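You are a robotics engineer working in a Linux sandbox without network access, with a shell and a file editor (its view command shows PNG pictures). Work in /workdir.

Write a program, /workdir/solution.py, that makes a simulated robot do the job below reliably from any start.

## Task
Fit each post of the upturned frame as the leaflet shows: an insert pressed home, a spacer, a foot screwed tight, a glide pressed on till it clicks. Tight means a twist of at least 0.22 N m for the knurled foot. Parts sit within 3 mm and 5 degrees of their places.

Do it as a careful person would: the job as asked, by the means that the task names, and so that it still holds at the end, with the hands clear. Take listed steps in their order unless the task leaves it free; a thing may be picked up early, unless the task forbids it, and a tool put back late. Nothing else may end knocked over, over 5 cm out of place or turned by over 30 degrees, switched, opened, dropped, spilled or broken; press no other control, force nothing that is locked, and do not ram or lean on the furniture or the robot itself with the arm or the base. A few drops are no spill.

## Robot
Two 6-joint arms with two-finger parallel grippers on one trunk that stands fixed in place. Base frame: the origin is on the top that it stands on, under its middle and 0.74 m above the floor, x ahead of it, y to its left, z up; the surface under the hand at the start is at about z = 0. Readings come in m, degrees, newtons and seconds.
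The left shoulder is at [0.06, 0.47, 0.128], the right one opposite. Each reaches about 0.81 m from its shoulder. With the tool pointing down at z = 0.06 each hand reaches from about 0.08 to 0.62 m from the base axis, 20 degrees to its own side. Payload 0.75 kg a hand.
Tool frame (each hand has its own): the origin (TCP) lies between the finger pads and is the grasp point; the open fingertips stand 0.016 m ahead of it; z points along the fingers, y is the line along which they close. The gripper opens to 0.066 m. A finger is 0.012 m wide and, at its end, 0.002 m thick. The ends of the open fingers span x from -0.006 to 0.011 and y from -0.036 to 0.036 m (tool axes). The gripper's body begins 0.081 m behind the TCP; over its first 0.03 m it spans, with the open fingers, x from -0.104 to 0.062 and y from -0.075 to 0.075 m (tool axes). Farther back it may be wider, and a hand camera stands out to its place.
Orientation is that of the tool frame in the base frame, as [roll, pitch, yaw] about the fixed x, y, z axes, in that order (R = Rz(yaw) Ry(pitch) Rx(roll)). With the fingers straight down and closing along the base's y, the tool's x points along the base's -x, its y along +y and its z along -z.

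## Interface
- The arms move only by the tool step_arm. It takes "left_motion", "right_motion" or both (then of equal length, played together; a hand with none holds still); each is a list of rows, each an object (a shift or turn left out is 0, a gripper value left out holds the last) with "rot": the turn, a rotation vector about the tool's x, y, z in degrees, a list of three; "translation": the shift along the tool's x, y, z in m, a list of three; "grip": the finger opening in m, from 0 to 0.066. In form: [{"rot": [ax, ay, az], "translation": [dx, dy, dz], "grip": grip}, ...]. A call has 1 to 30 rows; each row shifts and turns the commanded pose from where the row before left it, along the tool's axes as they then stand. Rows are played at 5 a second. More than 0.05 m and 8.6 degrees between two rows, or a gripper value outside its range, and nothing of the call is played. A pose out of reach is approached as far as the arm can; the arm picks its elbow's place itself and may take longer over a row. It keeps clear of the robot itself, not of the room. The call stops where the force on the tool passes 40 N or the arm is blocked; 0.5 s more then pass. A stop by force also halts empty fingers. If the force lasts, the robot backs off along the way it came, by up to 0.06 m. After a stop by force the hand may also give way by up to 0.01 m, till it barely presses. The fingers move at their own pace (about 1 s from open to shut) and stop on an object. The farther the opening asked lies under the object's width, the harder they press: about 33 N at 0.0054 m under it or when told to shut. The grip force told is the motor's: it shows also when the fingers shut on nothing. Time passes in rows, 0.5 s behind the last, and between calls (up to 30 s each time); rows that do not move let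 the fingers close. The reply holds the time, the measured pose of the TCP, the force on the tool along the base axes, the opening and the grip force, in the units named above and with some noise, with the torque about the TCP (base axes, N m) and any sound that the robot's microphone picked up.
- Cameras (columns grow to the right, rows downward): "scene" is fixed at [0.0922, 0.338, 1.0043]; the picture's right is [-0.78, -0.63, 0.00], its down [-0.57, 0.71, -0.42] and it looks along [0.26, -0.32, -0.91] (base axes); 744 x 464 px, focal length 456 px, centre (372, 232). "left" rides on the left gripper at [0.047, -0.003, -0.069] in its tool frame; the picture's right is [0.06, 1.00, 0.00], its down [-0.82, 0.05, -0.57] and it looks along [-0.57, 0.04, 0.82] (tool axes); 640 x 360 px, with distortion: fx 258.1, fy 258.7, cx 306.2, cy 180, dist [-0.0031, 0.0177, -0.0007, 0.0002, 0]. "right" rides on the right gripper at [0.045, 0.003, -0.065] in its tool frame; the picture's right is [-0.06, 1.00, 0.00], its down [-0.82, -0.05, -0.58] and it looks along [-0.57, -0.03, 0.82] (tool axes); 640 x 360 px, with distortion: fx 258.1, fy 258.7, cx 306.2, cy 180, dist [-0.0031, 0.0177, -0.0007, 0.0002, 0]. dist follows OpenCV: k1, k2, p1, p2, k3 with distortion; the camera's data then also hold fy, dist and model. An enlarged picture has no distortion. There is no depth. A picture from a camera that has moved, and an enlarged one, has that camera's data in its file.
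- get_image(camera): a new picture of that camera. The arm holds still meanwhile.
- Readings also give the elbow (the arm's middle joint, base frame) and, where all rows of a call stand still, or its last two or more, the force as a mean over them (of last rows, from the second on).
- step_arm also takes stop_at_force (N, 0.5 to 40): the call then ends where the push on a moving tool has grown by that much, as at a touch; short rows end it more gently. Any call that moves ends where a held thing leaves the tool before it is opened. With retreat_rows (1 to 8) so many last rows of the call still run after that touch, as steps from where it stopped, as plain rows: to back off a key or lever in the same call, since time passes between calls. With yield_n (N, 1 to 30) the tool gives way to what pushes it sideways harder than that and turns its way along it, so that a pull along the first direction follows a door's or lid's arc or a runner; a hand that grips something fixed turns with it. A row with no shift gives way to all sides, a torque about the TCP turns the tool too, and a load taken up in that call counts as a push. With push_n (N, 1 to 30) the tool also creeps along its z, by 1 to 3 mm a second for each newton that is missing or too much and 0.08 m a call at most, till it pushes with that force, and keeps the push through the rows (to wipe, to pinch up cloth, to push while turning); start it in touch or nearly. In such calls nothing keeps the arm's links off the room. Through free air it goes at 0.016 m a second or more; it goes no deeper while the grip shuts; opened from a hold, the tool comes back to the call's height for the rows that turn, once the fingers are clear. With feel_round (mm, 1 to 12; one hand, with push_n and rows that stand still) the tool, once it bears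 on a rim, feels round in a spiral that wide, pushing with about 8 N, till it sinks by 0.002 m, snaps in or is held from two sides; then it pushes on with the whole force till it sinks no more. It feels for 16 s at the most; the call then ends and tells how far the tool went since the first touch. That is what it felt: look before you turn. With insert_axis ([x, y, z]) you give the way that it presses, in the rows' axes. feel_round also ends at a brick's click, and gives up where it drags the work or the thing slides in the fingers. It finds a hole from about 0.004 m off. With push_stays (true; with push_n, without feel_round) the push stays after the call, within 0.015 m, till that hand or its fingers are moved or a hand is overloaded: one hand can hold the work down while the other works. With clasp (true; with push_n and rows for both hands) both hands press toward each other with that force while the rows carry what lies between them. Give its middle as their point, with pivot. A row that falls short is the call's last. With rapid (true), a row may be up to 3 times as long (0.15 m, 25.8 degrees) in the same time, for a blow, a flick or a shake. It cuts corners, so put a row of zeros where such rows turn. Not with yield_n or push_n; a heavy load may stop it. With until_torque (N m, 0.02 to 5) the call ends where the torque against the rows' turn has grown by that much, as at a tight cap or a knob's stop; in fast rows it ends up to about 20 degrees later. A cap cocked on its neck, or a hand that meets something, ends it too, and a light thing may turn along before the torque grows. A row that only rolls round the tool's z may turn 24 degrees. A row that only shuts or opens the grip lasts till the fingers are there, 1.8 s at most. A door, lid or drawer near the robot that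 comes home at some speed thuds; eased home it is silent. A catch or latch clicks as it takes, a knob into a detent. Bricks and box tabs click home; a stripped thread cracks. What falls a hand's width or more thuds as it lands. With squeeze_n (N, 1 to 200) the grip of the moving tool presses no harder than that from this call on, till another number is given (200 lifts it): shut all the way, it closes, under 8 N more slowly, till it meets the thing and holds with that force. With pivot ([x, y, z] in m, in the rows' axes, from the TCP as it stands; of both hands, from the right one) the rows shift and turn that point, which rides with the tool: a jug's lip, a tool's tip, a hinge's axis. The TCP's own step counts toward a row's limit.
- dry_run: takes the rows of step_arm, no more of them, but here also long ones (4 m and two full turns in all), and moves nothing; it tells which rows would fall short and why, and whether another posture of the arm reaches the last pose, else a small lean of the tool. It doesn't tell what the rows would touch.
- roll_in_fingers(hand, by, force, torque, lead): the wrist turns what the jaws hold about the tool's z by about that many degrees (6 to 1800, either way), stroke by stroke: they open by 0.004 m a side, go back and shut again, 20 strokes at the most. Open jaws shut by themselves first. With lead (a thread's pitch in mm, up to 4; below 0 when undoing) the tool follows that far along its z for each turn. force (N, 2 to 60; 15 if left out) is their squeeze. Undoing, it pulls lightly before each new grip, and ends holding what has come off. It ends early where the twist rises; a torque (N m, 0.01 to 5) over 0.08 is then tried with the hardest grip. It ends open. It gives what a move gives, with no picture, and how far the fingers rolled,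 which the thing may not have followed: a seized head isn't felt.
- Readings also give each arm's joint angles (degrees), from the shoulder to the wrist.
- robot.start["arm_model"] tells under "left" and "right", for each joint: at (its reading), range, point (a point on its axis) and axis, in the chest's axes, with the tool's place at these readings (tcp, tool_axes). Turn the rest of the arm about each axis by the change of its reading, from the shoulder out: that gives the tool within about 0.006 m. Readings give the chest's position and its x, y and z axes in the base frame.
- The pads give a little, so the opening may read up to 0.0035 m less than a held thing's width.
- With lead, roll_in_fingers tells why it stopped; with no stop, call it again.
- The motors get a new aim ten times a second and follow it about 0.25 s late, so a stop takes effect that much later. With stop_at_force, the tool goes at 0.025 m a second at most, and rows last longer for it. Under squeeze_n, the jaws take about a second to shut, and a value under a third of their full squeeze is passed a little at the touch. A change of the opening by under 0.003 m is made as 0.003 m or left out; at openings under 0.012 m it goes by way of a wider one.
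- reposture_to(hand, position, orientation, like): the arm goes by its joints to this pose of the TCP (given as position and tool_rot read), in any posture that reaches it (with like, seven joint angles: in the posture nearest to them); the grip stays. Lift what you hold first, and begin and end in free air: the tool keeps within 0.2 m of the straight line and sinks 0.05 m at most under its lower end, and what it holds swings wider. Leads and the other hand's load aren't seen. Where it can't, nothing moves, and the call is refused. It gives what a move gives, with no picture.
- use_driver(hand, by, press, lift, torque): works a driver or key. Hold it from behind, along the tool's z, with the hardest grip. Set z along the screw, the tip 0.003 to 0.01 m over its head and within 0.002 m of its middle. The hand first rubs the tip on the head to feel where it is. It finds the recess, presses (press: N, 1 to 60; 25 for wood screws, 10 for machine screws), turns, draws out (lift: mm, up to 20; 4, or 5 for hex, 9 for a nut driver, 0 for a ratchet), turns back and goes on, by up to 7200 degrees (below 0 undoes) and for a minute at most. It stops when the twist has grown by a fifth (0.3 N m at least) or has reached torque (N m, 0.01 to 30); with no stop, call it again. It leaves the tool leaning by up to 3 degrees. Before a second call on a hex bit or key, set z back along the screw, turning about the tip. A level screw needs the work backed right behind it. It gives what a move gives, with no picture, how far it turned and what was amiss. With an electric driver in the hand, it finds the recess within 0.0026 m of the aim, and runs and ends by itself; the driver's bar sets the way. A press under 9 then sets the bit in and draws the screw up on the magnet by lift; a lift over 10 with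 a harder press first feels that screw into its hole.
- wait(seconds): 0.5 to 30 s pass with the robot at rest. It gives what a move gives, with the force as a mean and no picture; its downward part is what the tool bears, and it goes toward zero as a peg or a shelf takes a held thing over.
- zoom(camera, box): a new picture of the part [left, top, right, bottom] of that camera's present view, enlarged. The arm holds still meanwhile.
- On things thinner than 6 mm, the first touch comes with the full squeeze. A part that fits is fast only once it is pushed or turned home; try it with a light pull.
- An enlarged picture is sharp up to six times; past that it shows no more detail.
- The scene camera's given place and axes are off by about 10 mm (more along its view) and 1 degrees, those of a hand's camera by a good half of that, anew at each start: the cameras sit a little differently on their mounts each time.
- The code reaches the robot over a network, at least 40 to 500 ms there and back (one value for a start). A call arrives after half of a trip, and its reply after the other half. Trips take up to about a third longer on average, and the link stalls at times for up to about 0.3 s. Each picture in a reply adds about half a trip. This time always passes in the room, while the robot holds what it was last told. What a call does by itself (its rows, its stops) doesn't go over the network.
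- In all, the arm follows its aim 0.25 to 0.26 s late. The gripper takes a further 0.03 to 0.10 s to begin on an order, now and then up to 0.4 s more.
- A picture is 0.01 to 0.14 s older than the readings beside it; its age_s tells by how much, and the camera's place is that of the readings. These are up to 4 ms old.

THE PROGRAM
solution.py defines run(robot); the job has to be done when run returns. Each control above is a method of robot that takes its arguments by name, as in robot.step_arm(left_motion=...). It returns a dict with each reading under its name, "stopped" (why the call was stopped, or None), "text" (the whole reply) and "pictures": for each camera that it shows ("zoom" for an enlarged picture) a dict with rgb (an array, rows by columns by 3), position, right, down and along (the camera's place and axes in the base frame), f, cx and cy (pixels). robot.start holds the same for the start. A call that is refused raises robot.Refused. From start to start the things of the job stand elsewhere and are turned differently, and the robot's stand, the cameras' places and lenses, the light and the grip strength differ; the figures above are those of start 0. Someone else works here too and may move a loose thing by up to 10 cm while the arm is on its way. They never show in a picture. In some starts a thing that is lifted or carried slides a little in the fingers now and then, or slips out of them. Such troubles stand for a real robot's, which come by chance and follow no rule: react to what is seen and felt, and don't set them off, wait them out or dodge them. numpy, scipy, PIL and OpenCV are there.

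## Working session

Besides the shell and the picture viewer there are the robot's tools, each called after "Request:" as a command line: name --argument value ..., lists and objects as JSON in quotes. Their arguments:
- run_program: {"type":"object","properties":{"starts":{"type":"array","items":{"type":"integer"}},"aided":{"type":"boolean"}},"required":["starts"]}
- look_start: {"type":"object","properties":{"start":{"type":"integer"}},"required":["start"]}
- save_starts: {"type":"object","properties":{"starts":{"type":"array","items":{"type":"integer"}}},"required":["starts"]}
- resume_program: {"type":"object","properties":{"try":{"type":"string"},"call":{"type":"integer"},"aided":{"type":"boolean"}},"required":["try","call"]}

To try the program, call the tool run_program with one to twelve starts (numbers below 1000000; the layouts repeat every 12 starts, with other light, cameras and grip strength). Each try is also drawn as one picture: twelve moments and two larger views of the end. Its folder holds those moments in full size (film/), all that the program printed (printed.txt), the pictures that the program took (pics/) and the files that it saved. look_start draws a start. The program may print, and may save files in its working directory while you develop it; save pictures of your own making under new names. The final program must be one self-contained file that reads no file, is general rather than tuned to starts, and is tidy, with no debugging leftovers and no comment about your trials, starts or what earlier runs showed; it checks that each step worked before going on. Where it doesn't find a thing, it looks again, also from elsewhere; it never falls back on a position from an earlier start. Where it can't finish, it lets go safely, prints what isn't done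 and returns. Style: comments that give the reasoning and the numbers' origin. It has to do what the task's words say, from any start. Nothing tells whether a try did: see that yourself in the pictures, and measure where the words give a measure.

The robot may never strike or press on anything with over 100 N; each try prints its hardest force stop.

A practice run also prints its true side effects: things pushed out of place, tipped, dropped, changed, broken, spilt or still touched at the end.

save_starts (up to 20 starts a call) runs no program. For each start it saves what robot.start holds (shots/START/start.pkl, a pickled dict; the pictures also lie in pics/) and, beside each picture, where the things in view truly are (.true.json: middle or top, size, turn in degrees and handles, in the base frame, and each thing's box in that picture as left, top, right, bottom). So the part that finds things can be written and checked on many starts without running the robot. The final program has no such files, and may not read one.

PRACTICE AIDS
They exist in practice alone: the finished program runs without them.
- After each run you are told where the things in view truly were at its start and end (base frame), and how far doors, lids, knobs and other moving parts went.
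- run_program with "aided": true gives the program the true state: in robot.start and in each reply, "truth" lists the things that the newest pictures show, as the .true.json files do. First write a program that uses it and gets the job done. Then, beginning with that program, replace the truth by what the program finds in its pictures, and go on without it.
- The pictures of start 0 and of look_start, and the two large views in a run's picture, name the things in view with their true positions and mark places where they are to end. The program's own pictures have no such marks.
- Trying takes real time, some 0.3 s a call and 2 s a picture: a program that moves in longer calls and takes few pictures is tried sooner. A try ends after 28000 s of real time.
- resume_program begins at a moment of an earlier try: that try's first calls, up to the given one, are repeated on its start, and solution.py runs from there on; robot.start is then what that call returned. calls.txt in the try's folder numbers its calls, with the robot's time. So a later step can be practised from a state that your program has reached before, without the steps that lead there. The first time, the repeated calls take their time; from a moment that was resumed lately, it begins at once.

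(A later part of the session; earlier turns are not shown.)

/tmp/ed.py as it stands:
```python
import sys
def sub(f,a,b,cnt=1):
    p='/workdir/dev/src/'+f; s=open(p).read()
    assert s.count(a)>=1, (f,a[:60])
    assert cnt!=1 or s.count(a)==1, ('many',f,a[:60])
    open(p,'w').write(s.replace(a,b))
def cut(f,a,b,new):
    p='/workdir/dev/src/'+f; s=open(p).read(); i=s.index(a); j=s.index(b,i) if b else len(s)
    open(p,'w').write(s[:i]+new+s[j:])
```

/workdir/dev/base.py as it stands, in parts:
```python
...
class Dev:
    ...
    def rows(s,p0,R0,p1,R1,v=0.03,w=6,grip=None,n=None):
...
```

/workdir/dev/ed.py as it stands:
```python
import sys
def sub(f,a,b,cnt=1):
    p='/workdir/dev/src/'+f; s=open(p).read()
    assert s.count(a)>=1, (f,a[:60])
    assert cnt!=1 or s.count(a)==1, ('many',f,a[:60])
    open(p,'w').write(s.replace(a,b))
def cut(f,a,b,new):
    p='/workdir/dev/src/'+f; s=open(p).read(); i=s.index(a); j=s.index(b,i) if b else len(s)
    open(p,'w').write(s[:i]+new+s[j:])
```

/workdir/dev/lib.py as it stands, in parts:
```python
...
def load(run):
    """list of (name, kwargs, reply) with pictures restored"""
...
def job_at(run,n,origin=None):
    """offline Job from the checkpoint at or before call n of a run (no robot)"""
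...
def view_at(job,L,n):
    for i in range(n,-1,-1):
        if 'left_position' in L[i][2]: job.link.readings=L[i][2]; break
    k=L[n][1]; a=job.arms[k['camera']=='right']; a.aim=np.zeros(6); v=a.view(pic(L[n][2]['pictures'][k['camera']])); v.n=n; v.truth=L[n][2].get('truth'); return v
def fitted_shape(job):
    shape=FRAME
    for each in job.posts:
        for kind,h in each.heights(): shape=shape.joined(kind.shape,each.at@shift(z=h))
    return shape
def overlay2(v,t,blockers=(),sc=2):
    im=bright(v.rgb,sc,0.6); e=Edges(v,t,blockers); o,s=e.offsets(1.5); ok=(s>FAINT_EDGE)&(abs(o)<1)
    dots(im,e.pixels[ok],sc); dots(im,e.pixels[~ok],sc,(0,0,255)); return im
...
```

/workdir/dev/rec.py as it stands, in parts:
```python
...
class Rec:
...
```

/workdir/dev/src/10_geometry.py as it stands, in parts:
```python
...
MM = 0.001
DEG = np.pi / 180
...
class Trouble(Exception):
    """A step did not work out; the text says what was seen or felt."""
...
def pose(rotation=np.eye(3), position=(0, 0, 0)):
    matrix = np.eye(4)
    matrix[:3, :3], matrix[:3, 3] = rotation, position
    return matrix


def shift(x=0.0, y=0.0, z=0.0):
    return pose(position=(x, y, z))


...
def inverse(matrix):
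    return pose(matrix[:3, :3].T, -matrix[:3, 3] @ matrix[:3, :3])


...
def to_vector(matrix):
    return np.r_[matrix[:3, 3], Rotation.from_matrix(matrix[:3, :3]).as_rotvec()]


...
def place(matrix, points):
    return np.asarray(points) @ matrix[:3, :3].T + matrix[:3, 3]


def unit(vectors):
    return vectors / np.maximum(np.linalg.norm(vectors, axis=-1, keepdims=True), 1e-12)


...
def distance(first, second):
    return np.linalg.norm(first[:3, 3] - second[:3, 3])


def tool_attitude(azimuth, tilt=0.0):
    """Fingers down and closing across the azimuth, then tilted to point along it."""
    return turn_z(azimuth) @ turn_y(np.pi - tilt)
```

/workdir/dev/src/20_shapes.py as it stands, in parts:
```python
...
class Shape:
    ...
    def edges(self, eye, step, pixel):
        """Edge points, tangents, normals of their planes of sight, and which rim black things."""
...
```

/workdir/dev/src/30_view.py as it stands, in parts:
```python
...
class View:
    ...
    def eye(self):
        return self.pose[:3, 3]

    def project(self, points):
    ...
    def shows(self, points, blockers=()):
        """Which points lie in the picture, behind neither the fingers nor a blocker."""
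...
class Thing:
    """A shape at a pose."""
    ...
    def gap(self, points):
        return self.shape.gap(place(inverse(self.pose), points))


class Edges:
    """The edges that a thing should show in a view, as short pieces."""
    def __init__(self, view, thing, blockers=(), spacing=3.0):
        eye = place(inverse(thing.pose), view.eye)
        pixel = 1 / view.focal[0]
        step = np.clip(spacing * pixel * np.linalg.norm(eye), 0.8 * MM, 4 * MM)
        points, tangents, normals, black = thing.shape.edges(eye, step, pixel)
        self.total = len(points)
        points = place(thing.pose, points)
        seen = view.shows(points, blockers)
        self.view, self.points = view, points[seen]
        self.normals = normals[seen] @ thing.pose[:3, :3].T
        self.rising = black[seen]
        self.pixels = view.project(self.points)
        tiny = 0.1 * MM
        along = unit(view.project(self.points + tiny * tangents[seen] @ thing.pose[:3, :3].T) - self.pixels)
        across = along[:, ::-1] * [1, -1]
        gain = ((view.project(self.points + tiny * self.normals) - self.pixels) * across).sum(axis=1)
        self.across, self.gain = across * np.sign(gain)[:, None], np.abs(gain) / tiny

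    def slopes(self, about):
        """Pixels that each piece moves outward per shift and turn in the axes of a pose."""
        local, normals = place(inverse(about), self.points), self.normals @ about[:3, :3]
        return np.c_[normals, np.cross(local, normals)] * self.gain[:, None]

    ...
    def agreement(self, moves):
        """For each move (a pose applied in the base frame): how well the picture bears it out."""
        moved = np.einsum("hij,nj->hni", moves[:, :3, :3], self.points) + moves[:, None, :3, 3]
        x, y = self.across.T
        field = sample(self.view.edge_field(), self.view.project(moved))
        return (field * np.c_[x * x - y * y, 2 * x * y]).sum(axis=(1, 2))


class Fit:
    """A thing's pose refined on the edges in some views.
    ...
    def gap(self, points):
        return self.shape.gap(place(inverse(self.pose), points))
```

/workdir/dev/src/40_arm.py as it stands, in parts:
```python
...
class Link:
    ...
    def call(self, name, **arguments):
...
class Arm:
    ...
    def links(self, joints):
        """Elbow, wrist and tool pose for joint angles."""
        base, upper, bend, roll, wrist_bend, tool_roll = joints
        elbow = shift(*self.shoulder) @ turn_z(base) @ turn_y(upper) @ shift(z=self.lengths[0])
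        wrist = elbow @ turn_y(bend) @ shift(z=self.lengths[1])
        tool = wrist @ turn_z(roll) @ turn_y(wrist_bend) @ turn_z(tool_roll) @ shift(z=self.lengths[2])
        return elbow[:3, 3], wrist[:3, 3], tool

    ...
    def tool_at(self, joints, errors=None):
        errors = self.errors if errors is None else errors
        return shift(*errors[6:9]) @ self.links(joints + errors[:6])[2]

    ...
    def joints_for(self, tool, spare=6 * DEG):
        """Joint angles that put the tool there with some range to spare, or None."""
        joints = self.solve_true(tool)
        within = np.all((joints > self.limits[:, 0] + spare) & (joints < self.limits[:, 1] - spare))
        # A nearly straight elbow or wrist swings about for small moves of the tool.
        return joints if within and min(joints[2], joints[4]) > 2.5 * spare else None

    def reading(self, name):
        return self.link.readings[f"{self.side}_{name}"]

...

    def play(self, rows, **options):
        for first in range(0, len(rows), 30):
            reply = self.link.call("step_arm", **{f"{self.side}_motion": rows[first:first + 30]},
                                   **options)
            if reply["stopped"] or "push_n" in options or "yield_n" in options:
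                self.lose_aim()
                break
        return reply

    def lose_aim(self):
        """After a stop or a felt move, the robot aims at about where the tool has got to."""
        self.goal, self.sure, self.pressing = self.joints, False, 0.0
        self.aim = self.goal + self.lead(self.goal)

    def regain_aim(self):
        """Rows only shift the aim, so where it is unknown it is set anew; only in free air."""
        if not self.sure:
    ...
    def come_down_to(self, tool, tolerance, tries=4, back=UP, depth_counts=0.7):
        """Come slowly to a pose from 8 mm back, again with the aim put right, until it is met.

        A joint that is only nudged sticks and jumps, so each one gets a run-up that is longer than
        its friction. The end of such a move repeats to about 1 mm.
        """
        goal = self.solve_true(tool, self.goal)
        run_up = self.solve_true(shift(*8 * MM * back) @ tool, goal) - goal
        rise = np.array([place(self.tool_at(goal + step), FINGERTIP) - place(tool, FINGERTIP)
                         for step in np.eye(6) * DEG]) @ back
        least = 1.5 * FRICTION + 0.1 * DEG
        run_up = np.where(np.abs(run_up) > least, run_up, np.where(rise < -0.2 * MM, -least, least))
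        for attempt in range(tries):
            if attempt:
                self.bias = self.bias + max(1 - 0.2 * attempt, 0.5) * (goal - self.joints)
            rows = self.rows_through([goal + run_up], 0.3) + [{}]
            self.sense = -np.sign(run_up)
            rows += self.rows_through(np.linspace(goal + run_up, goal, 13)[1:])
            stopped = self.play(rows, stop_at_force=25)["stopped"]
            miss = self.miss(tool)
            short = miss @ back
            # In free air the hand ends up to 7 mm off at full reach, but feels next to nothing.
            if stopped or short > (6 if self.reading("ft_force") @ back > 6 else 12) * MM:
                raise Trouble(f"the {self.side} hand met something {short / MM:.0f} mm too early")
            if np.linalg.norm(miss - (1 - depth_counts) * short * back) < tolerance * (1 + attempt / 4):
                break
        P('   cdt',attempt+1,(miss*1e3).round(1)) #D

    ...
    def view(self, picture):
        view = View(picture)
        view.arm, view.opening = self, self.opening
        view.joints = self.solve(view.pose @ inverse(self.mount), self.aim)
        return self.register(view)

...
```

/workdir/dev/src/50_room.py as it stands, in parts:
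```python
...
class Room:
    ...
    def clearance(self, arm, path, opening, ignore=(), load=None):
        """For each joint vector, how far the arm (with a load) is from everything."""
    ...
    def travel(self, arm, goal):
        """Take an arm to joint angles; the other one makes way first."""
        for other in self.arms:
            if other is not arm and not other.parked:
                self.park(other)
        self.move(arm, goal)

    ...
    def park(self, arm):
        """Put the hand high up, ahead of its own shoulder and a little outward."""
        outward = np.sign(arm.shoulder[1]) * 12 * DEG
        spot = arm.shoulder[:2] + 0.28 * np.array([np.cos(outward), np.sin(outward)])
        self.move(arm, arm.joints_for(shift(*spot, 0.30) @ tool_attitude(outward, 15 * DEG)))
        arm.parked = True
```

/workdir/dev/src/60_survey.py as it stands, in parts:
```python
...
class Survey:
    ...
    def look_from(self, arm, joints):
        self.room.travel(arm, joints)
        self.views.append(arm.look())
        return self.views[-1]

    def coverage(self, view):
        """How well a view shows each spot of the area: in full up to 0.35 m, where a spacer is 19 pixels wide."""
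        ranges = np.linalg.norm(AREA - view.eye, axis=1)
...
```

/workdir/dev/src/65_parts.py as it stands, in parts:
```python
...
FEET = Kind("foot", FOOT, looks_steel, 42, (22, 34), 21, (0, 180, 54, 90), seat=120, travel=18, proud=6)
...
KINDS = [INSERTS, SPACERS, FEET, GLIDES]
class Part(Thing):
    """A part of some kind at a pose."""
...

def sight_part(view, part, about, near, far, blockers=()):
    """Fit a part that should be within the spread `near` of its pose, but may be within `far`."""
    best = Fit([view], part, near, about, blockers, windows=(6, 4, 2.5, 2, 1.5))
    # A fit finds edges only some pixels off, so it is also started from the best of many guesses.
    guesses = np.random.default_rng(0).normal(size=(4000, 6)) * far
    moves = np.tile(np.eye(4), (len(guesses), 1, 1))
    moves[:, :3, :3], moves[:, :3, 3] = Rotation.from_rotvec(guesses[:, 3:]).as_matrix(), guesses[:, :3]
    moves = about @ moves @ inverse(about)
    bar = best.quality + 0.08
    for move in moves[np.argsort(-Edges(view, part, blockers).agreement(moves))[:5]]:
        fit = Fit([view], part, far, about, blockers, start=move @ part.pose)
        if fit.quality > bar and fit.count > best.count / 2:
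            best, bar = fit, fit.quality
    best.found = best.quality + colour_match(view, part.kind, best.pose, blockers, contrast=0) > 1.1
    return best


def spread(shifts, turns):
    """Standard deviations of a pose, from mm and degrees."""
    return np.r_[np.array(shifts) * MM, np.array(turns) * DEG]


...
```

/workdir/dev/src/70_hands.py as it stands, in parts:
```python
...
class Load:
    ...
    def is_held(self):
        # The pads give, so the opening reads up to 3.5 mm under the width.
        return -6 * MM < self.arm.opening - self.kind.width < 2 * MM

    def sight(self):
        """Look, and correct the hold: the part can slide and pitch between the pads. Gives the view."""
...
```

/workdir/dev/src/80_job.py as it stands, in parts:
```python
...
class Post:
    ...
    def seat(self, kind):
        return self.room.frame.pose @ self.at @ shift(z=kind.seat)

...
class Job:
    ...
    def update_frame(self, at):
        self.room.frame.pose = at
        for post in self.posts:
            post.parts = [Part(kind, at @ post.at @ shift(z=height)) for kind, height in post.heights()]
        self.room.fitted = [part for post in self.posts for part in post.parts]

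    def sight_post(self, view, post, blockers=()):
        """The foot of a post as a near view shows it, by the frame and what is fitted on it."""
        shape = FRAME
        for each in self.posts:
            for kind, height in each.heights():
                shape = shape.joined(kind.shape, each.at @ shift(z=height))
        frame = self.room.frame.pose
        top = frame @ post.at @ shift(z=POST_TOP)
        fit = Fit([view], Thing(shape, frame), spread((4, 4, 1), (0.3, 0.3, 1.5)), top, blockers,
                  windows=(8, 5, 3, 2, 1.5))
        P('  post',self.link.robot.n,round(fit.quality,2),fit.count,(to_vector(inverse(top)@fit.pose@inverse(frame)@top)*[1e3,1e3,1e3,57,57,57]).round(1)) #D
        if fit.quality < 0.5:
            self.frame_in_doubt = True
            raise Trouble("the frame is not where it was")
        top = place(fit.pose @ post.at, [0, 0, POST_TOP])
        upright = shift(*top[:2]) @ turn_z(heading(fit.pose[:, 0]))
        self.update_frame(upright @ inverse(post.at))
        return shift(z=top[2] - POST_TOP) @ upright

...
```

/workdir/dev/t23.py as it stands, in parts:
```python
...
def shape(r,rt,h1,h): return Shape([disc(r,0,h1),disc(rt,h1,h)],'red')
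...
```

View /workdir/dev/a.png

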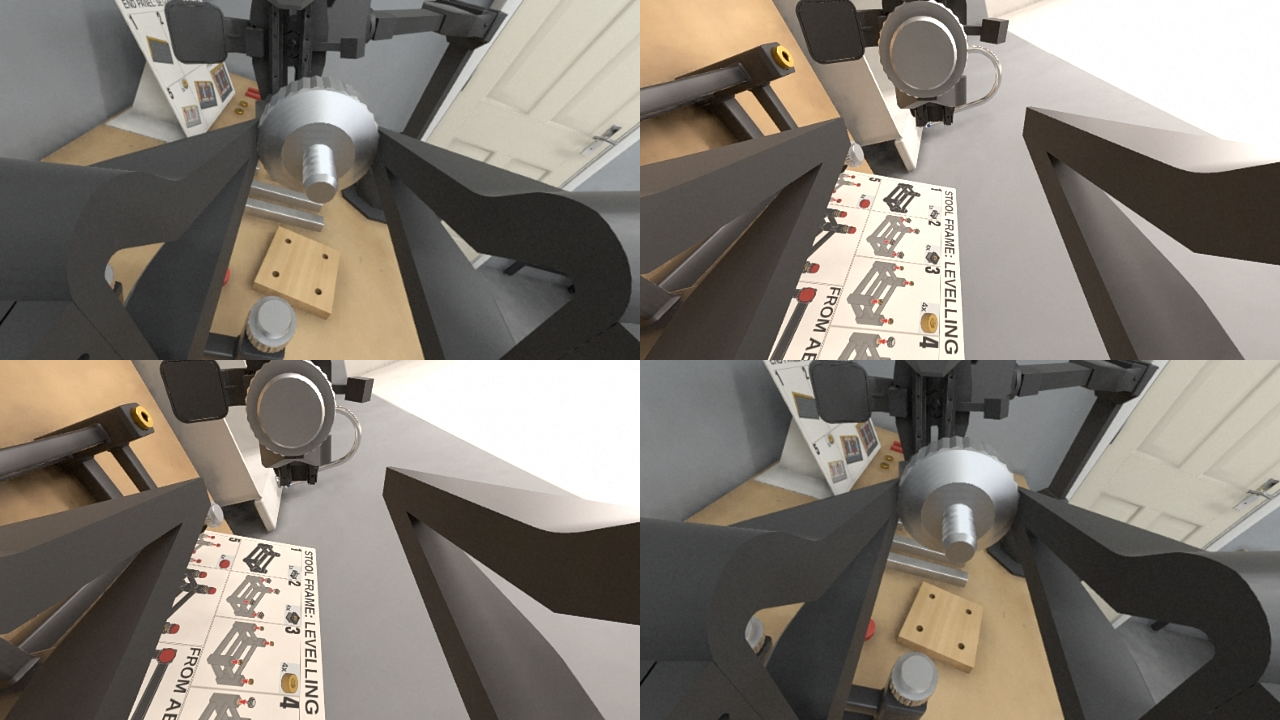

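```bash
cd /workdir/dev; cat > /tmp/p4.py <<'EOF'
from ed import *
cut('30_view.py','''        step = np.clip(spacing''','''    def slopes(self''','''        step = np.clip(spacing * pixel * thing.shape.gap(eye), 0.8 * MM, 4 * MM)
        points, tangents, normals, black = thing.shape.edges(eye, step, pixel)
        points, turning = place(thing.pose, points), thing.pose[:3, :3].T
        pixels, seen = view.project(points), view.shows(points, blockers)
        along = view.project(points + step * tangents @ turning) - pixels
        # Far edges and those seen end-on are thinned out, so that each counts by its length in the picture.
        weights = np.minimum(np.linalg.norm(along, axis=1) / spacing, 1)
        kept = np.diff(np.floor(np.cumsum(weights)), prepend=0) > 0
        self.view, self.total, kept = view, kept.sum(), kept & seen
        self.points, self.pixels, self.rising = points[kept], pixels[kept], black[kept]
        self.normals = normals[kept] @ turning
        across, tiny = unit(along[kept])[:, ::-1] * [1, -1], 0.1 * MM
        gain = ((view.project(self.points + tiny * self.normals) - self.pixels) * across).sum(axis=1)
        self.across, self.gain = across * np.sign(gain)[:, None], np.abs(gain) / tiny

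''')
cut('65_parts.py','def sight_part(','def spread(','''def sight(view, thing, about, near, far, blockers=()):
    """Fit a thing that should be within the spread `near` of its pose, but may be within `far`."""
    best = Fit([view], thing, near, about, blockers, windows=(6, 4, 2.5, 2, 1.5))
    bar = best.quality + 0.08
    if bar > 1:
        return best
    # A fit finds edges only some pixels off, so it is also started from the best of many guesses.
    guesses = np.random.default_rng(0).normal(size=(4000, 6)) * far
    moves = np.tile(np.eye(4), (len(guesses), 1, 1))
    moves[:, :3, :3], moves[:, :3, 3] = Rotation.from_rotvec(guesses[:, 3:]).as_matrix(), guesses[:, :3]
    moves = about @ moves @ inverse(about)
    for move in moves[np.argsort(-Edges(view, thing, blockers, spacing=5).agreement(moves))[:5]]:
        fit = Fit([view], thing, far, about, blockers, start=move @ thing.pose)
        if fit.quality > bar and fit.count > best.count / 2:
            best, bar = fit, fit.quality
    return best


''')
sub('80_job.py','''        fit = Fit([view], Thing(shape, frame), spread((4, 4, 1), (0.3, 0.3, 1.5)), top, blockers,
                  windows=(8, 5, 3, 2, 1.5))
''','''        fit = sight(view, Thing(shape, frame), top, spread((3, 3, 1), (0.3, 0.3, 1)),
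                    spread((6, 6, 1), (0.3, 0.3, 2)), blockers)
''')
s=open('src/70_hands.py').read().replace('sight_part(','sight('); open('src/70_hands.py','w').write(s)
s=open('src/80_job.py').read().replace('sight_part(','sight('); open('src/80_job.py','w').write(s)
EOF
python /tmp/p4.py; cat >> lib.py <<'EOF'
def cks(run):
    out=[]
    with open(glob.glob(f'/workdir/runs/{run}')[0]+'/ck.pkl','rb') as f:
        while True:
            try: out.append(pickle.load(f))
            except EOFError: return out
def apply_ck(job,ck,frame=None):
    KN={k.name:k for k in KINDS}
    for p,ks,x in zip(job.posts,ck['posts'],ck['proud']): p.kinds=[KN[k] for k in ks]; p.proud=x
    job.room.loose=[Part(KN[k],at) for k,at in ck['loose']]
    job.update_frame(ck['frame'] if frame is None else frame)
EOF
cat > t29.py <<'EOF'
exec(open('lib.py').read())
import sys,time
logs=[]
def P(*a): logs.append(a)
bad=[]
for s in (0,1,3,4,6):
    run=f'016_start{s}'; L=load(run); K=cks(run); job=job_at(run,K[0]['n']); lines=open(f'../runs/{run}/out.txt').read().split('\n'); Q=[]; t=time.time()
    for j,l in enumerate(lines):
        if l.startswith('  post') and not lines[j-1].startswith('  load') and 'TROUBLE' not in lines[j+2]:
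            n=int(l.split()[1]); old=float(l.split()[2]); prev=[c for c in K if c['n']<n][-1]; nxt=[c for c in K if c['n']>=n]
            if not nxt: continue
            apply_ck(job,nxt[0] if lines[j+1].startswith('  top') else prev,prev['frame']); v=view_at(job,L,n)
            post=min(job.posts,key=lambda p:distance(p.seat(FEET),v.arm.tool_at(v.joints)@shift(z=.06)))
            try: job.sight_post(v,post)
            except Trouble: pass
            a=logs[-1]; Q.append((old,a[2]))
            if a[2]<.78: bad.append(overlay2(v,Thing(fitted_shape(job),job.room.frame.pose),sc=1)); print(s,n,old,a[2:])
    Q=np.array(Q); print(s,len(Q),'old',np.percentile(Q[:,0],[0,10,50]),'new',np.percentile(Q[:,1],[0,10,50]),time.time()-t)
bad=bad[:12]
while len(bad)%3: bad.append(bad[0]*0)
if bad: cv2.imwrite('a.png',np.vstack([np.hstack(bad[i:i+3]) for i in range(0,len(bad),3)]))
EOF
python t29.py
```

```text
0 285 0.65 (np.float64(0.75), 370, array([-0.1, -2.6, -1. ,  0.1,  0.1,  0.2]))
0 38 old [0.65  0.747 0.855] new [0.75  0.814 0.885] 98.11789131164551
1 106 0.57 (np.float64(0.72), 232, array([ 0.2,  0.4, -0. , -0. ,  0.1, -0.1]))
1 111 0.74 (np.float64(0.66), 415, array([-0.8, -1.2, -0.2, -0.1, -0.1,  0.1]))
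1 291 0.6 (np.float64(0.74), 180, array([-0.7, -0. , -0.9, -0.1, -0.2, -0.1]))
1 335 0.75 (np.float64(0.74), 465, array([-0. ,  0.1,  0.6,  0.2, -0.2, -0. ]))
1 545 0.71 (np.float64(0.76), 228, array([-0.1,  2. , -1. ,  0. , -0.3, -0.1]))
1 730 0.64 (np.float64(0.63), 186, array([-0.6, -1.9,  2.1,  0.1, -0.1,  0. ]))
1 735 0.51 (np.float64(0.61), 298, array([-0.6, -0.7,  0.6,  0.5,  0.2,  1.2]))
1 34 old [0.51  0.661 0.82 ] new [0.61  0.726 0.86 ] 94.6400294303894
3 333 0.59 (np.float64(0.72), 169, array([-0.4, -0.2, -1.1, -0.2,  0. ,  0.4]))
3 13 old [0.59  0.672 0.73 ] new [0.72 0.79 0.88] 13.186277866363525
4 239 0.7 (np.float64(0.76), 380, array([-0.3, -0.9, -0.6, -0.1, -0. ,  0.2]))
4 262 0.61 (np.float64(0.73), 214, array([-0.7,  0.9, -0.1,  0.1, -0.1,  0.1]))
4 333 0.69 (np.float64(0.75), 234, array([ 0.2,  0.3,  0.2,  0.2, -0. , -0.3]))
4 353 0.68 (np.float64(0.77), 477, array([ 0.4,  0.7, -0.1,  0.1, -0. , -0.3]))
4 32 old [0.61  0.662 0.755] new [0.73  0.772 0.86 ] 99.33245658874512
6 192 0.78 (np.float64(0.76), 148, array([ 0.3,  0. , -0.8,  0. ,  0.1,  0.1]))
6 390 0.68 (np.float64(0.66), 158, array([ 0.1, -1.8,  0. ,  0.2, -0.2,  0.5]))
6 393 0.64 (np.float64(0.72), 209, array([-0. ,  0.3,  0.1,  0.2, -0.1, -0.4]))
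6 462 0.7 (np.float64(0.71), 205, array([ 0.3,  0.7,  0.1,  0.2, -0.1, -0.4]))
6 719 0.71 (np.float64(0.77), 166, array([ 0.7, -1.3,  1.5, -0. , -0.1,  0. ]))
6 791 0.73 (np.float64(0.73), 180, array([-0.1, -3.4,  0.3,  0.1, -0.2,  0.1]))
6 32 old [0.61 0.68 0.78] new [0.66  0.733 0.855] 96.2109055519104
```

View /workdir/dev/a.png

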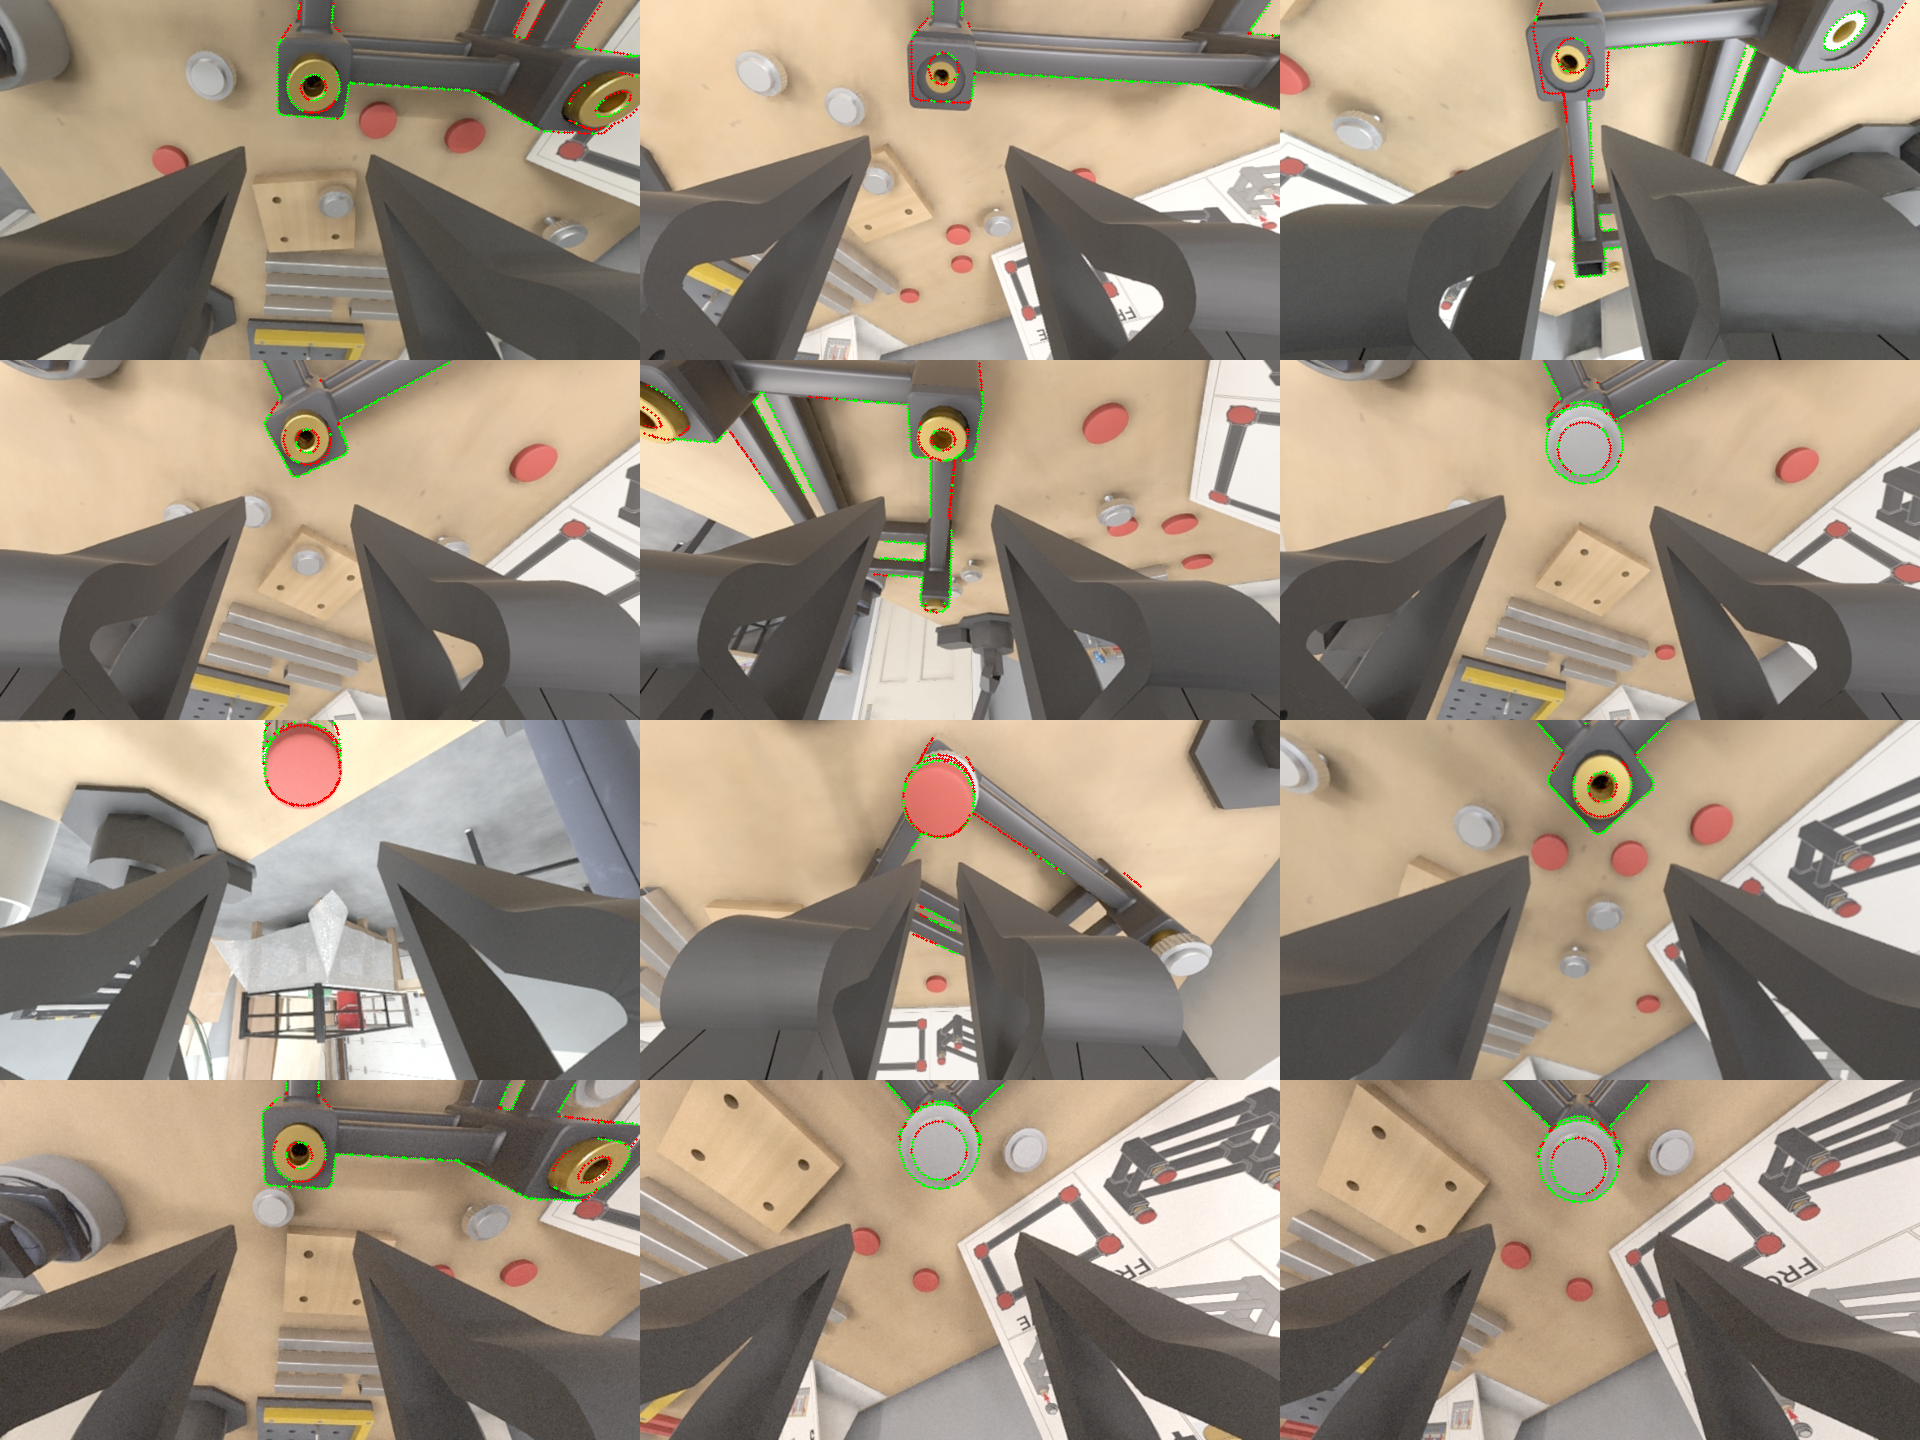

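```bash
cd /workdir; sed -n 18,50p runs/016_start1/out.txt | cut -c1-200; echo; grep -h -E "^  (in|in5|felt|down) " runs/016_start[0146]/out.txt | awk '{print}' | tr -s ' ' | paste - - | head -70 | cut -c1-150
```

```text
  top 0.82 True [-0.1  0.1  0.   0.2  0.   0.2] [('frame', [0.231, 0.169, 0.06], 0, 52.0), ('insert', [0.095, 0.116, 0.115], 0, 52.0)]
  height -0.1 0.83
CK 77
 choose [[18, 10, 23], [20, 11, 25], [18, 10, 23]] [9, 10, 9]
 take 80 insert left [335. 409.  24.] 0 1 1.75 [ 0.7 -1.2  0.4] 0.1
   cdt 2 [-0.4 -0.2 -0.2]
  gripped 0.0374 31.9
  load 88 0.85 127 True [-1.2  0.5 -0.1  0.  -1.   0.2]
  post 88 0.71 159 [-0.6  0.5 -0.5 -0.1 -0.1 -0.1]
   cdt 2 [-0.   0.1  0.7]
  over 91 [-0.   0.1 23.2]
  in [-0.4  0.  17.9] [1.2, -0.1, 7.5]
  in5 [-0.3  0.2 18. ] [-0.1, 0.7, 9.7]
    ! 94 None stopped in row 5 (left hand): it sank and bears again, or is held from two sides; the commanded pose is now the measured one
  felt [ 3.3 -2.3 10.5] [1.2, -0.4, 2.3]
  down [ 3.4 -2.2 10.3] [-1.0, 1.2, 12.3]
   press 12 [-1.0, 1.7, 22.8] [ 0.1  0.1 11.1]
   press 9 [-0.7, 2.5, 19.5] [ 0.1  0.1 11.1]
   press 17 [-1.5, 2.7, 21.4] [ 0.1  0.1 11. ]
   press 28 [-0.9, 3.0, 38.2] [ 0.1  0.1 10.7]
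   press 26 [-1.6, 5.4, 33.3] [ 0.1  0.1 10.7]
  post 106 0.57 171 [ 0.8 -0.1 -0.1 -0.   0.1 -0. ]
  top 0.67 True [-1.2 -1.4  8.   3.3  0.1  0.8] [('frame', [0.231, 0.169, 0.06], 0, 52.0), ('insert', [0.214, 0.024, 0.127], 6, 142.0)]
  height 15.1 0.42
CK 106
  post 111 0.74 322 [-0.7 -2.   0.2  0.1  0.   0.3]
   cdt 2 [ 0.3  0.2 -0.7]
   press 12 [-1.1, 1.4, 17.9] [0.8 0.1 2.5]
   press 14 [-0.2, 1.5, 20.5] [0.8 0.1 2.4]
    ! 118 snap None
   press 21 [-2.1, -0.3, 23.2] [0.7 0.1 1.6]
  post 123 0.79 413 [ 0.1 -0.1  0.8 -0.1  0.1 -0. ]
  top 0.87 True [-0.5 -0.   0.3 -0.1  0.8 -0.1] [('frame', [0.231, 0.169, 0.06], 0, 52.0), ('insert', [0.213, 0.024, 0.115], 0, 142.0)]

 in [ 0.7 -0. 18.2] [2.4, -2.2, 1.1]	 in5 [ 0.5 -0.2 12.2] [2.5, -4.9, 0.4]
 down [ 1.2 -0.1 1.2] [2.6, -4.2, 1.4]	 in [-0.2 -0.4 13.9] [0.0, 1.3, 2.3]
 down [-0.5 -0.4 1.9] [-1.4, 3.4, 12.7]	 in [-0.2 0.3 14.2] [2.1, 0.0, 1.2]
 down [ 0.1 -0.1 4.5] [-0.5, 0.8, 13.3]	 in [-0.6 -0.3 20.3] [1.1, -1.3, 13.5]
 in5 [-0.6 -0.4 20.3] [1.4, -1.8, 13.8]	 felt [ 1.8 -1.6 0.7] [-0.8, 1.2, 3.8]
 down [ 1.8 -1.6 0.8] [-0.8, 2.6, 0.7]	 in [ 0.6 -1.4 2.3] [1.2, 0.1, 3.4]
 in5 [ 0.7 -0.5 -0.5] [4.8, -3.0, 7.6]	 down [ 0.7 -0.5 -0.5] [4.8, -3.0, 7.6]
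 in [ 0.2 -1.3 1.5] [0.6, 0.8, 6.4]	 down [ 0.2 -1.3 1.5] [0.6, 0.8, 6.4]
 in [ 0.1 -0.2 1.8] [1.8, -1.6, 10.1]	 down [ 0.1 -0.2 1.8] [1.8, -1.6, 10.1]
 in [-0. -0.1 -0.8] [-0.7, 1.4, 10.6]	 down [-0. -0.1 -0.8] [-0.7, 1.4, 10.6]
 in [ 0.3 -0.9 11.5] [3.4, 4.2, 1.3]	 down [ 0.2 -0.1 7.2] [0.3, 3.1, 0.9]
 in [-0.9 0.5 11.5] [1.2, -0.5, 0.7]	 down [-0.8 -0.1 6.4] [0.7, 0.2, 8.5]
 in [ 1.7 0.7 17.6] [-0.2, 3.3, 7.7]	 in5 [ 1.8 0.8 17.6] [1.0, 3.3, 10.9]
 felt [-0.8 -3.3 5.8] [2.1, 4.1, 2.5]	 down [-0.4 -2.5 5.9] [1.8, 4.7, 4.8]
 in [-0. -0.3 13.7] [1.3, -0.1, 0.3]	 down [0.5 0.1 5.5] [1.0, -1.0, 4.2]
 in [0.8 0.5 4.2] [-0.8, 1.6, 5.2]	 down [0.5 0.4 1.6] [0.4, 2.4, 2.3]
 in [-0.9 -1. 2.5] [0.3, 0.9, 6.2]	 down [-0.9 -1.1 2.4] [-1.0, 0.4, 6.4]
 in [0. 0.2 1.9] [0.9, 5.9, 2.5]	 down [0. 0.2 1.9] [1.5, 5.4, 1.9]
 in [ 1.1 -0.5 1.5] [1.3, 1.1, 1.3]	 down [ 1.1 -0.5 1. ] [0.7, 0.4, 3.8]
 in [ 2.1 -1.6 3.3] [-0.5, 1.3, 6.2]	 down [ 1.9 -2. 2.6] [-0.4, 0.9, 4.8]
 in [ 0. 0.7 14.7] [0.0, 0.1, 1.4]	 down [0.4 0.2 1.8] [0.5, 0.5, 7.4]
 in [-0.4 0. 17.9] [1.2, -0.1, 7.5]	 in5 [-0.3 0.2 18. ] [-0.1, 0.7, 9.7]
 felt [ 3.3 -2.3 10.5] [1.2, -0.4, 2.3]	 down [ 3.4 -2.2 10.3] [-1.0, 1.2, 12.3]
 in [ 0.5 0.2 14.4] [0.2, -1.0, 1.3]	 down [0.7 0.1 0.8] [2.3, -0.5, 8.1]
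 in [ 1. -0.7 15.8] [0.5, -0.2, 1.4]	 down [ 1.4 -0.8 0.9] [1.2, 0.1, 1.6]
 in [-0.7 -0.2 2.1] [-1.0, 1.3, 13.8]	 in5 [-0.7 -0.4 2. ] [-0.9, 1.6, 15.6]
 felt [-1.8 -1.3 1.1] [7.2, 3.6, 6.5]	 down [-1.8 -1.2 1.1] [7.4, 4.3, 11.1]
 in [-0.6 -0.8 0.1] [0.5, 1.0, 9.5]	 down [-0.6 -0.8 0.1] [0.5, 1.0, 9.5]
 in [-0.4 -0.4 0.9] [0.9, -1.1, 9.2]	 down [-0.4 -0.4 0.9] [0.9, -1.1, 9.2]
 in [ 0.8 -1. 1.9] [-2.0, 2.8, 11.1]	 down [ 0.8 -1. 1.9] [-2.0, 2.8, 11.1]
 in [-0.4 -1.3 1.2] [0.6, 2.7, 12.0]	 down [-0.4 -1.3 1.2] [0.6, 2.7, 12.0]
 in [-0.3 -0.3 13.9] [0.2, 0.6, 0.9]	 down [ 0.6 -0.3 6.5] [-0.4, 0.5, 3.9]
 in [-0.1 -1. 13.2] [0.8, 0.2, -0.3]	 down [ 0.2 -1.3 5.3] [2.0, -0.6, 0.2]
 in [ 0. 0.9 10. ] [1.6, 4.2, 0.0]	 down [-0. 0.6 6.8] [0.2, 4.0, 4.0]
 in [-1. -0.5 11.9] [0.9, -0.1, 1.2]	 down [-0.5 0.1 5.7] [-0.6, 4.1, 7.4]
 in [ 0.3 -0.4 4.5] [1.2, 5.8, 5.3]	 in5 [ 1.9 -1.6 1.8] [-2.4, 2.7, 4.8]
 down [ 1.5 -2.4 2.7] [-0.1, -0.8, -1.1]	 in [0. 0.7 2. ] [0.3, 5.4, 4.4]
 down [-0. 0.6 1.9] [0.8, 5.2, 4.8]	 in [ 0.6 -0.1 1.4] [1.1, 0.5, 1.6]
 down [ 0.6 -0.1 1.1] [1.3, 0.8, 6.3]	 in [0.3 0. 0.9] [0.6, 0.2, 5.4]
 down [ 0.6 -0.2 0.8] [0.4, -0.4, 9.2]	 in [ 0.4 0. 13.2] [-0.5, -0.4, 0.8]
 down [ 0.5 -0.5 0.8] [0.7, 1.1, 8.6]	 in [ 1.4 -1.2 15.9] [0.3, -0.4, 0.8]
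 down [ 1.1 -1. 1.3] [1.8, -1.0, 1.6]	 in [ 0.9 -0.1 15.2] [1.0, 1.2, 2.0]
 down [ 0.9 -0.1 2.1] [-0.3, 1.2, 7.3]	 in [ 0.9 -0.2 16.1] [1.6, -0.5, 1.6]
 down [ 1.2 -0.6 1.8] [1.8, -0.6, 6.1]	 in [ 0.6 -0.4 1.8] [2.5, -0.1, 7.5]
 down [ 0.6 -0.4 1.8] [2.5, -0.1, 7.5]	 in [ 0.4 -0.7 0.8] [-0.5, 0.7, 6.5]
 down [ 0.4 -0.7 0.8] [-0.5, 0.7, 6.5]	 in [-0.1 -0.4 0.7] [-1.5, 1.0, 7.1]
 down [-0.1 -0.4 0.7] [-1.5, 1.0, 7.1]	 in [ 0.4 -0.8 -0.3] [0.2, 0.3, 7.2]
 down [ 0.4 -0.8 -0.3] [0.2, 0.3, 7.2]	 in [-0.3 -1. 10.2] [2.0, -2.8, 0.6]
 down [ 0.1 -0.7 7. ] [3.4, -1.8, 5.6]	 in [-0.2 -0.4 13.6] [-0.1, 0.2, -0.2]
 down [ 0.3 -0.8 6.9] [0.9, 0.2, 6.3]	 in [-1.3 -0.3 12.5] [-0.2, 0.7, -0.1]
 down [-0.4 0.6 5.9] [3.0, 0.0, 5.0]	 in [-0.2 -0.2 11.1] [1.3, -0.2, 0.8]
 down [ 0.4 -0.1 7.4] [-1.2, 3.0, 13.8]	 in [ 0.8 -0.3 1.4] [0.2, 0.7, 2.3]
 down [ 0.8 -0.5 1.3] [-0.2, 0.7, 2.9]	 in [ 1.1 -0.4 1.1] [-0.3, 1.1, 6.6]
 down [ 1.2 -0.4 0.9] [-0.4, 0.9, 7.8]	 in [0.6 1.5 5.2] [1.1, 5.8, 5.4]
 in5 [-0.6 0.2 2.1] [-1.1, 1.5, 1.0]	 down [-0.3 0.5 2.2] [-0.7, 0.1, -0.7]
 in [ 1. -0.7 0.1] [0.5, 0.8, 4.7]	 down [ 0.9 -0.7 -0.2] [-0.8, 2.1, 5.8]
 in [-0.4 -0. 15.3] [0.1, -1.3, 1.5]	 down [-0.3 -0.3 0.6] [0.0, 1.1, 6.7]
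 in [ 1.1 0.4 15.8] [1.8, 0.4, 1.9]	 down [1.1 0.4 0.8] [1.0, -0.2, 7.1]
 in [-0.2 0.4 15.4] [0.1, -0.4, 1.7]	 down [-0. 0.2 0.8] [0.4, 0.9, 3.0]
 in [ 1.6 -1.3 15.1] [1.6, -0.3, 0.9]	 down [ 1.7 -1.4 1.1] [1.8, -0.6, 1.7]
 in [ 0.5 -0.7 0.7] [0.7, 0.7, 8.7]	 down [ 0.5 -0.7 0.7] [0.7, 0.7, 8.7]
 in [-0.3 -0.3 2.2] [-0.3, 2.0, 13.5]	 in5 [ 0.1 -0.1 1.1] [-0.8, 2.3, 18.1]
 down [ 0.1 -0.1 1.1] [-0.8, 2.3, 18.1]	 in [ 0.2 -0.9 2.1] [0.6, -0.7, 3.1]
 in5 [ 0.3 -1. 1.8] [1.4, -2.8, 13.8]	 down [ 0.3 -1. 1.8] [1.4, -2.8, 13.8]
 in [ 0.3 -0.5 0.6] [0.4, 0.9, 6.6]	 down [ 0.3 -0.5 0.6] [0.4, 0.9, 6.6]
 in [-0.3 0.7 12. ] [0.6, 0.8, 0.8]	 down [-0. 0.4 5.5] [-1.3, 2.8, 6.6]
 in [ 0. 0.3 12. ] [3.0, -1.8, 0.2]	 down [0.6 0.9 5.9] [3.3, -2.1, 5.0]
 in [-0.9 0.6 11.5] [0.4, 0.5, 0.9]	 down [-1.1 0.8 6.7] [-2.6, 3.4, 12.0]
 in [ 0.6 0.1 12.5] [2.0, 0.2, 1.2]	 down [ 1.1 -0.4 6.8] [2.1, -0.9, 8.6]
 in [0.2 0.5 7. ] [0.1, 2.2, 2.0]	 in5 [-1.7 -0.9 1.9] [1.9, 4.5, 7.5]
```

```bash
cd /workdir/dev; cat > /tmp/p5.py <<'EOF'
from ed import *
cut('40_arm.py','    def play(self','    def lose_aim(','''    def play(self, rows, **options):
        for first in range(0, len(rows), 30):
            reply = self.link.call("step_arm", **{f"{self.side}_motion": rows[first:first + 30]},
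                                   **options)
            fell_short = "out of reach" in reply["text"]
            if reply["stopped"] or fell_short or "push_n" in options:
                self.lose_aim()
            if self.load and not self.load.is_held():
                raise Trouble(f"the {self.load.kind.name} has slipped out of the fingers")
            if fell_short:
                raise Trouble(f"the {self.side} hand was sent where it cannot go")
            if reply["stopped"]:
                break
        return reply

''')
sub('40_arm.py','''            # In free air the hand ends up to 7 mm off at full reach, but feels next to nothing.
            if stopped or short > (6 if self.reading("ft_force") @ back > 6 else 12) * MM:
''','''            if not attempt: first=short #D
            # In free air the hand ends up to 13 mm off at full reach, but feels next to nothing.
            if stopped or short > (6 if self.reading("ft_force") @ back > 8 else 20) * MM:
''')
sub('40_arm.py',"P('   cdt',attempt+1,(miss*1e3).round(1))","P('   cdt',attempt+1,(miss*1e3).round(1),round(first*1e3,1))")
sub('60_survey.py','''        self.room.travel(arm, joints)
        self.views.append''','''        try:
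            self.room.travel(arm, joints)
        except Trouble as trouble:
            # A view from wherever the hand has got to serves as well.
            print(f"Setback: {trouble}.")
        self.views.append''')
sub('65_parts.py','''def sight(view, thing, about, near, far, blockers=()):''','''def sight(view, thing, about, near, far, blockers=(), good=0.92):''')
sub('65_parts.py','''    bar = best.quality + 0.08
    if bar > 1:
        return best
''','''    if best.quality > good:
        return best
''')
sub('65_parts.py','''    for move in moves[np.argsort(-Edges''','''    bar = best.quality + 0.08
    for move in moves[np.argsort(-Edges''')
sub('80_job.py','spread((6, 6, 1), (0.3, 0.3, 2)), blockers)','spread((6, 6, 1), (0.3, 0.3, 2)), blockers, good=0.78)')
EOF
python /tmp/p5.py; cat > e14.py <<'EOF'
def run(robot):
    robot=Rec(robot)
    try:
        job=Job(robot); room=job.room; rng=np.random.default_rng(int(time.time()*1e3)%100000); out=[]
        for arm in job.arms: room.park(arm)
        for arm in job.arms:
            n=0
            while n<300:
                r,a=rng.uniform(.07,.26),rng.uniform(-100,100)*DEG
                spot=arm.shoulder[:2]+r*np.array([np.cos(a),np.sin(a)])
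                if n%4==0: spot=np.array([rng.uniform(.02,.2),rng.uniform(-.2,.2)])
                tool=shift(*spot,rng.choice([.02,.03,.07,.15]))@tool_attitude(rng.uniform(-np.pi,np.pi),rng.choice([0,0,10,20,30,40,50,-20])*DEG)
                q=arm.joints_for(tool)
                if q is None or room.clearance(arm,[q],.044,room.unexplored)[0]<-.015: continue
                n+=1; up=q-np.array([0,20,15,0,0,0])*DEG
                path=np.vstack([np.linspace(arm.aim,up,11)[1:],np.linspace(up,q,19)[1:]]); last=arm.links(arm.aim)[2]; rows=[]
                for j in path:
                    T=arm.links(j)[2]; st=to_vector(inverse(last)@T); rows.append({"translation":st[:3].tolist(),"rot":(st[3:]/DEG).tolist()}); last=T
                try: t=robot.dry_run(**{arm.side+'_motion':rows})['text']
                except robot.Refused as e: t='REFUSED '+str(e)
                out.append((arm.side,path,t))
        pickle.dump(out,open('dry.pkl','wb'))
    except Exception: P(traceback.format_exc())
    P('end',robot.n,time.time()-robot.t0,time.process_time())
EOF
python build.py e14.py
```

```text
(no output)
```

Request:
run_program --starts '[3]' --aided true

```text
start 3: the program ran to its end; ended at 188 s after 604 calls; force stops 0; side effects: none; picture: runs/017_start3/film.png
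truly, at the start (base frame, m): upturned stool frame middle [0.232, 0.18, 0.06], turned 166.0 degrees; brass spacer middle [0.605, 0.41, 0.006], turned -21.0 degrees; brass spacer middle [0.451, 0.252, 0.006], turned 116.0 degrees; brass spacer middle [0.329, 0.422, 0.006], turned 106.0 degrees; brass spacer middle [0.136, 0.358, 0.006], turned -126.0 degrees; push-in insert middle [0.47, 0.366, 0.015], turned 10.0 degrees; knurled foot middle [0.281, -0.027, 0.02], turned 1.0 degrees; rubber glide middle [0.426, 0.018, 0.006], turned 177.0 degrees; push-in insert middle [0.462, 0.16, 0.015], turned -166.0 degrees; knurled foot middle [0.437, -0.045, 0.02], turned -24.0 degrees; rubber glide middle [0.35, -0.023, 0.006], turned 17.0 degrees; push-in insert middle [0.219, 0.379, 0.015], turned 40.0 degrees; knurled foot middle [0.143, -0.061, 0.02], turned 45.0 degrees; rubber glide middle [0.471, 0.094, 0.006], turned -175.0 degrees; push-in insert middle [0.405, 0.433, 0.015], turned -93.0 degrees; knurled foot middle [0.455, -0.136, 0.02], turned 20.0 degrees
truly, at the end (base frame, m): upturned stool frame middle [0.232, 0.18, 0.06], turned 166.0 degrees; brass spacer middle [0.605, 0.41, 0.006], turned -21.0 degrees; brass spacer middle [0.451, 0.252, 0.006], turned 116.0 degrees; brass spacer middle [0.329, 0.422, 0.006], turned 106.0 degrees; brass spacer middle [0.136, 0.358, 0.006], turned -126.0 degrees; push-in insert middle [0.47, 0.366, 0.015], turned 10.0 degrees; knurled foot middle [0.281, -0.027, 0.02], turned 1.0 degrees; rubber glide middle [0.426, 0.018, 0.006], turned 177.0 degrees; push-in insert middle [0.462, 0.16, 0.015], turned -166.0 degrees; knurled foot middle [0.437, -0.045, 0.02], turned -24.0 degrees; rubber glide middle [0.35,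 -0.023, 0.006], turned 17.0 degrees; push-in insert middle [0.219, 0.379, 0.015], turned 40.0 degrees; knurled foot middle [0.143, -0.061, 0.02], turned 45.0 degrees; rubber glide middle [0.471, 0.094, 0.006], turned -175.0 degrees; push-in insert middle [0.405, 0.433, 0.015], turned -93.0 degrees; knurled foot middle [0.455, -0.136, 0.02], turned 20.0 degrees
```

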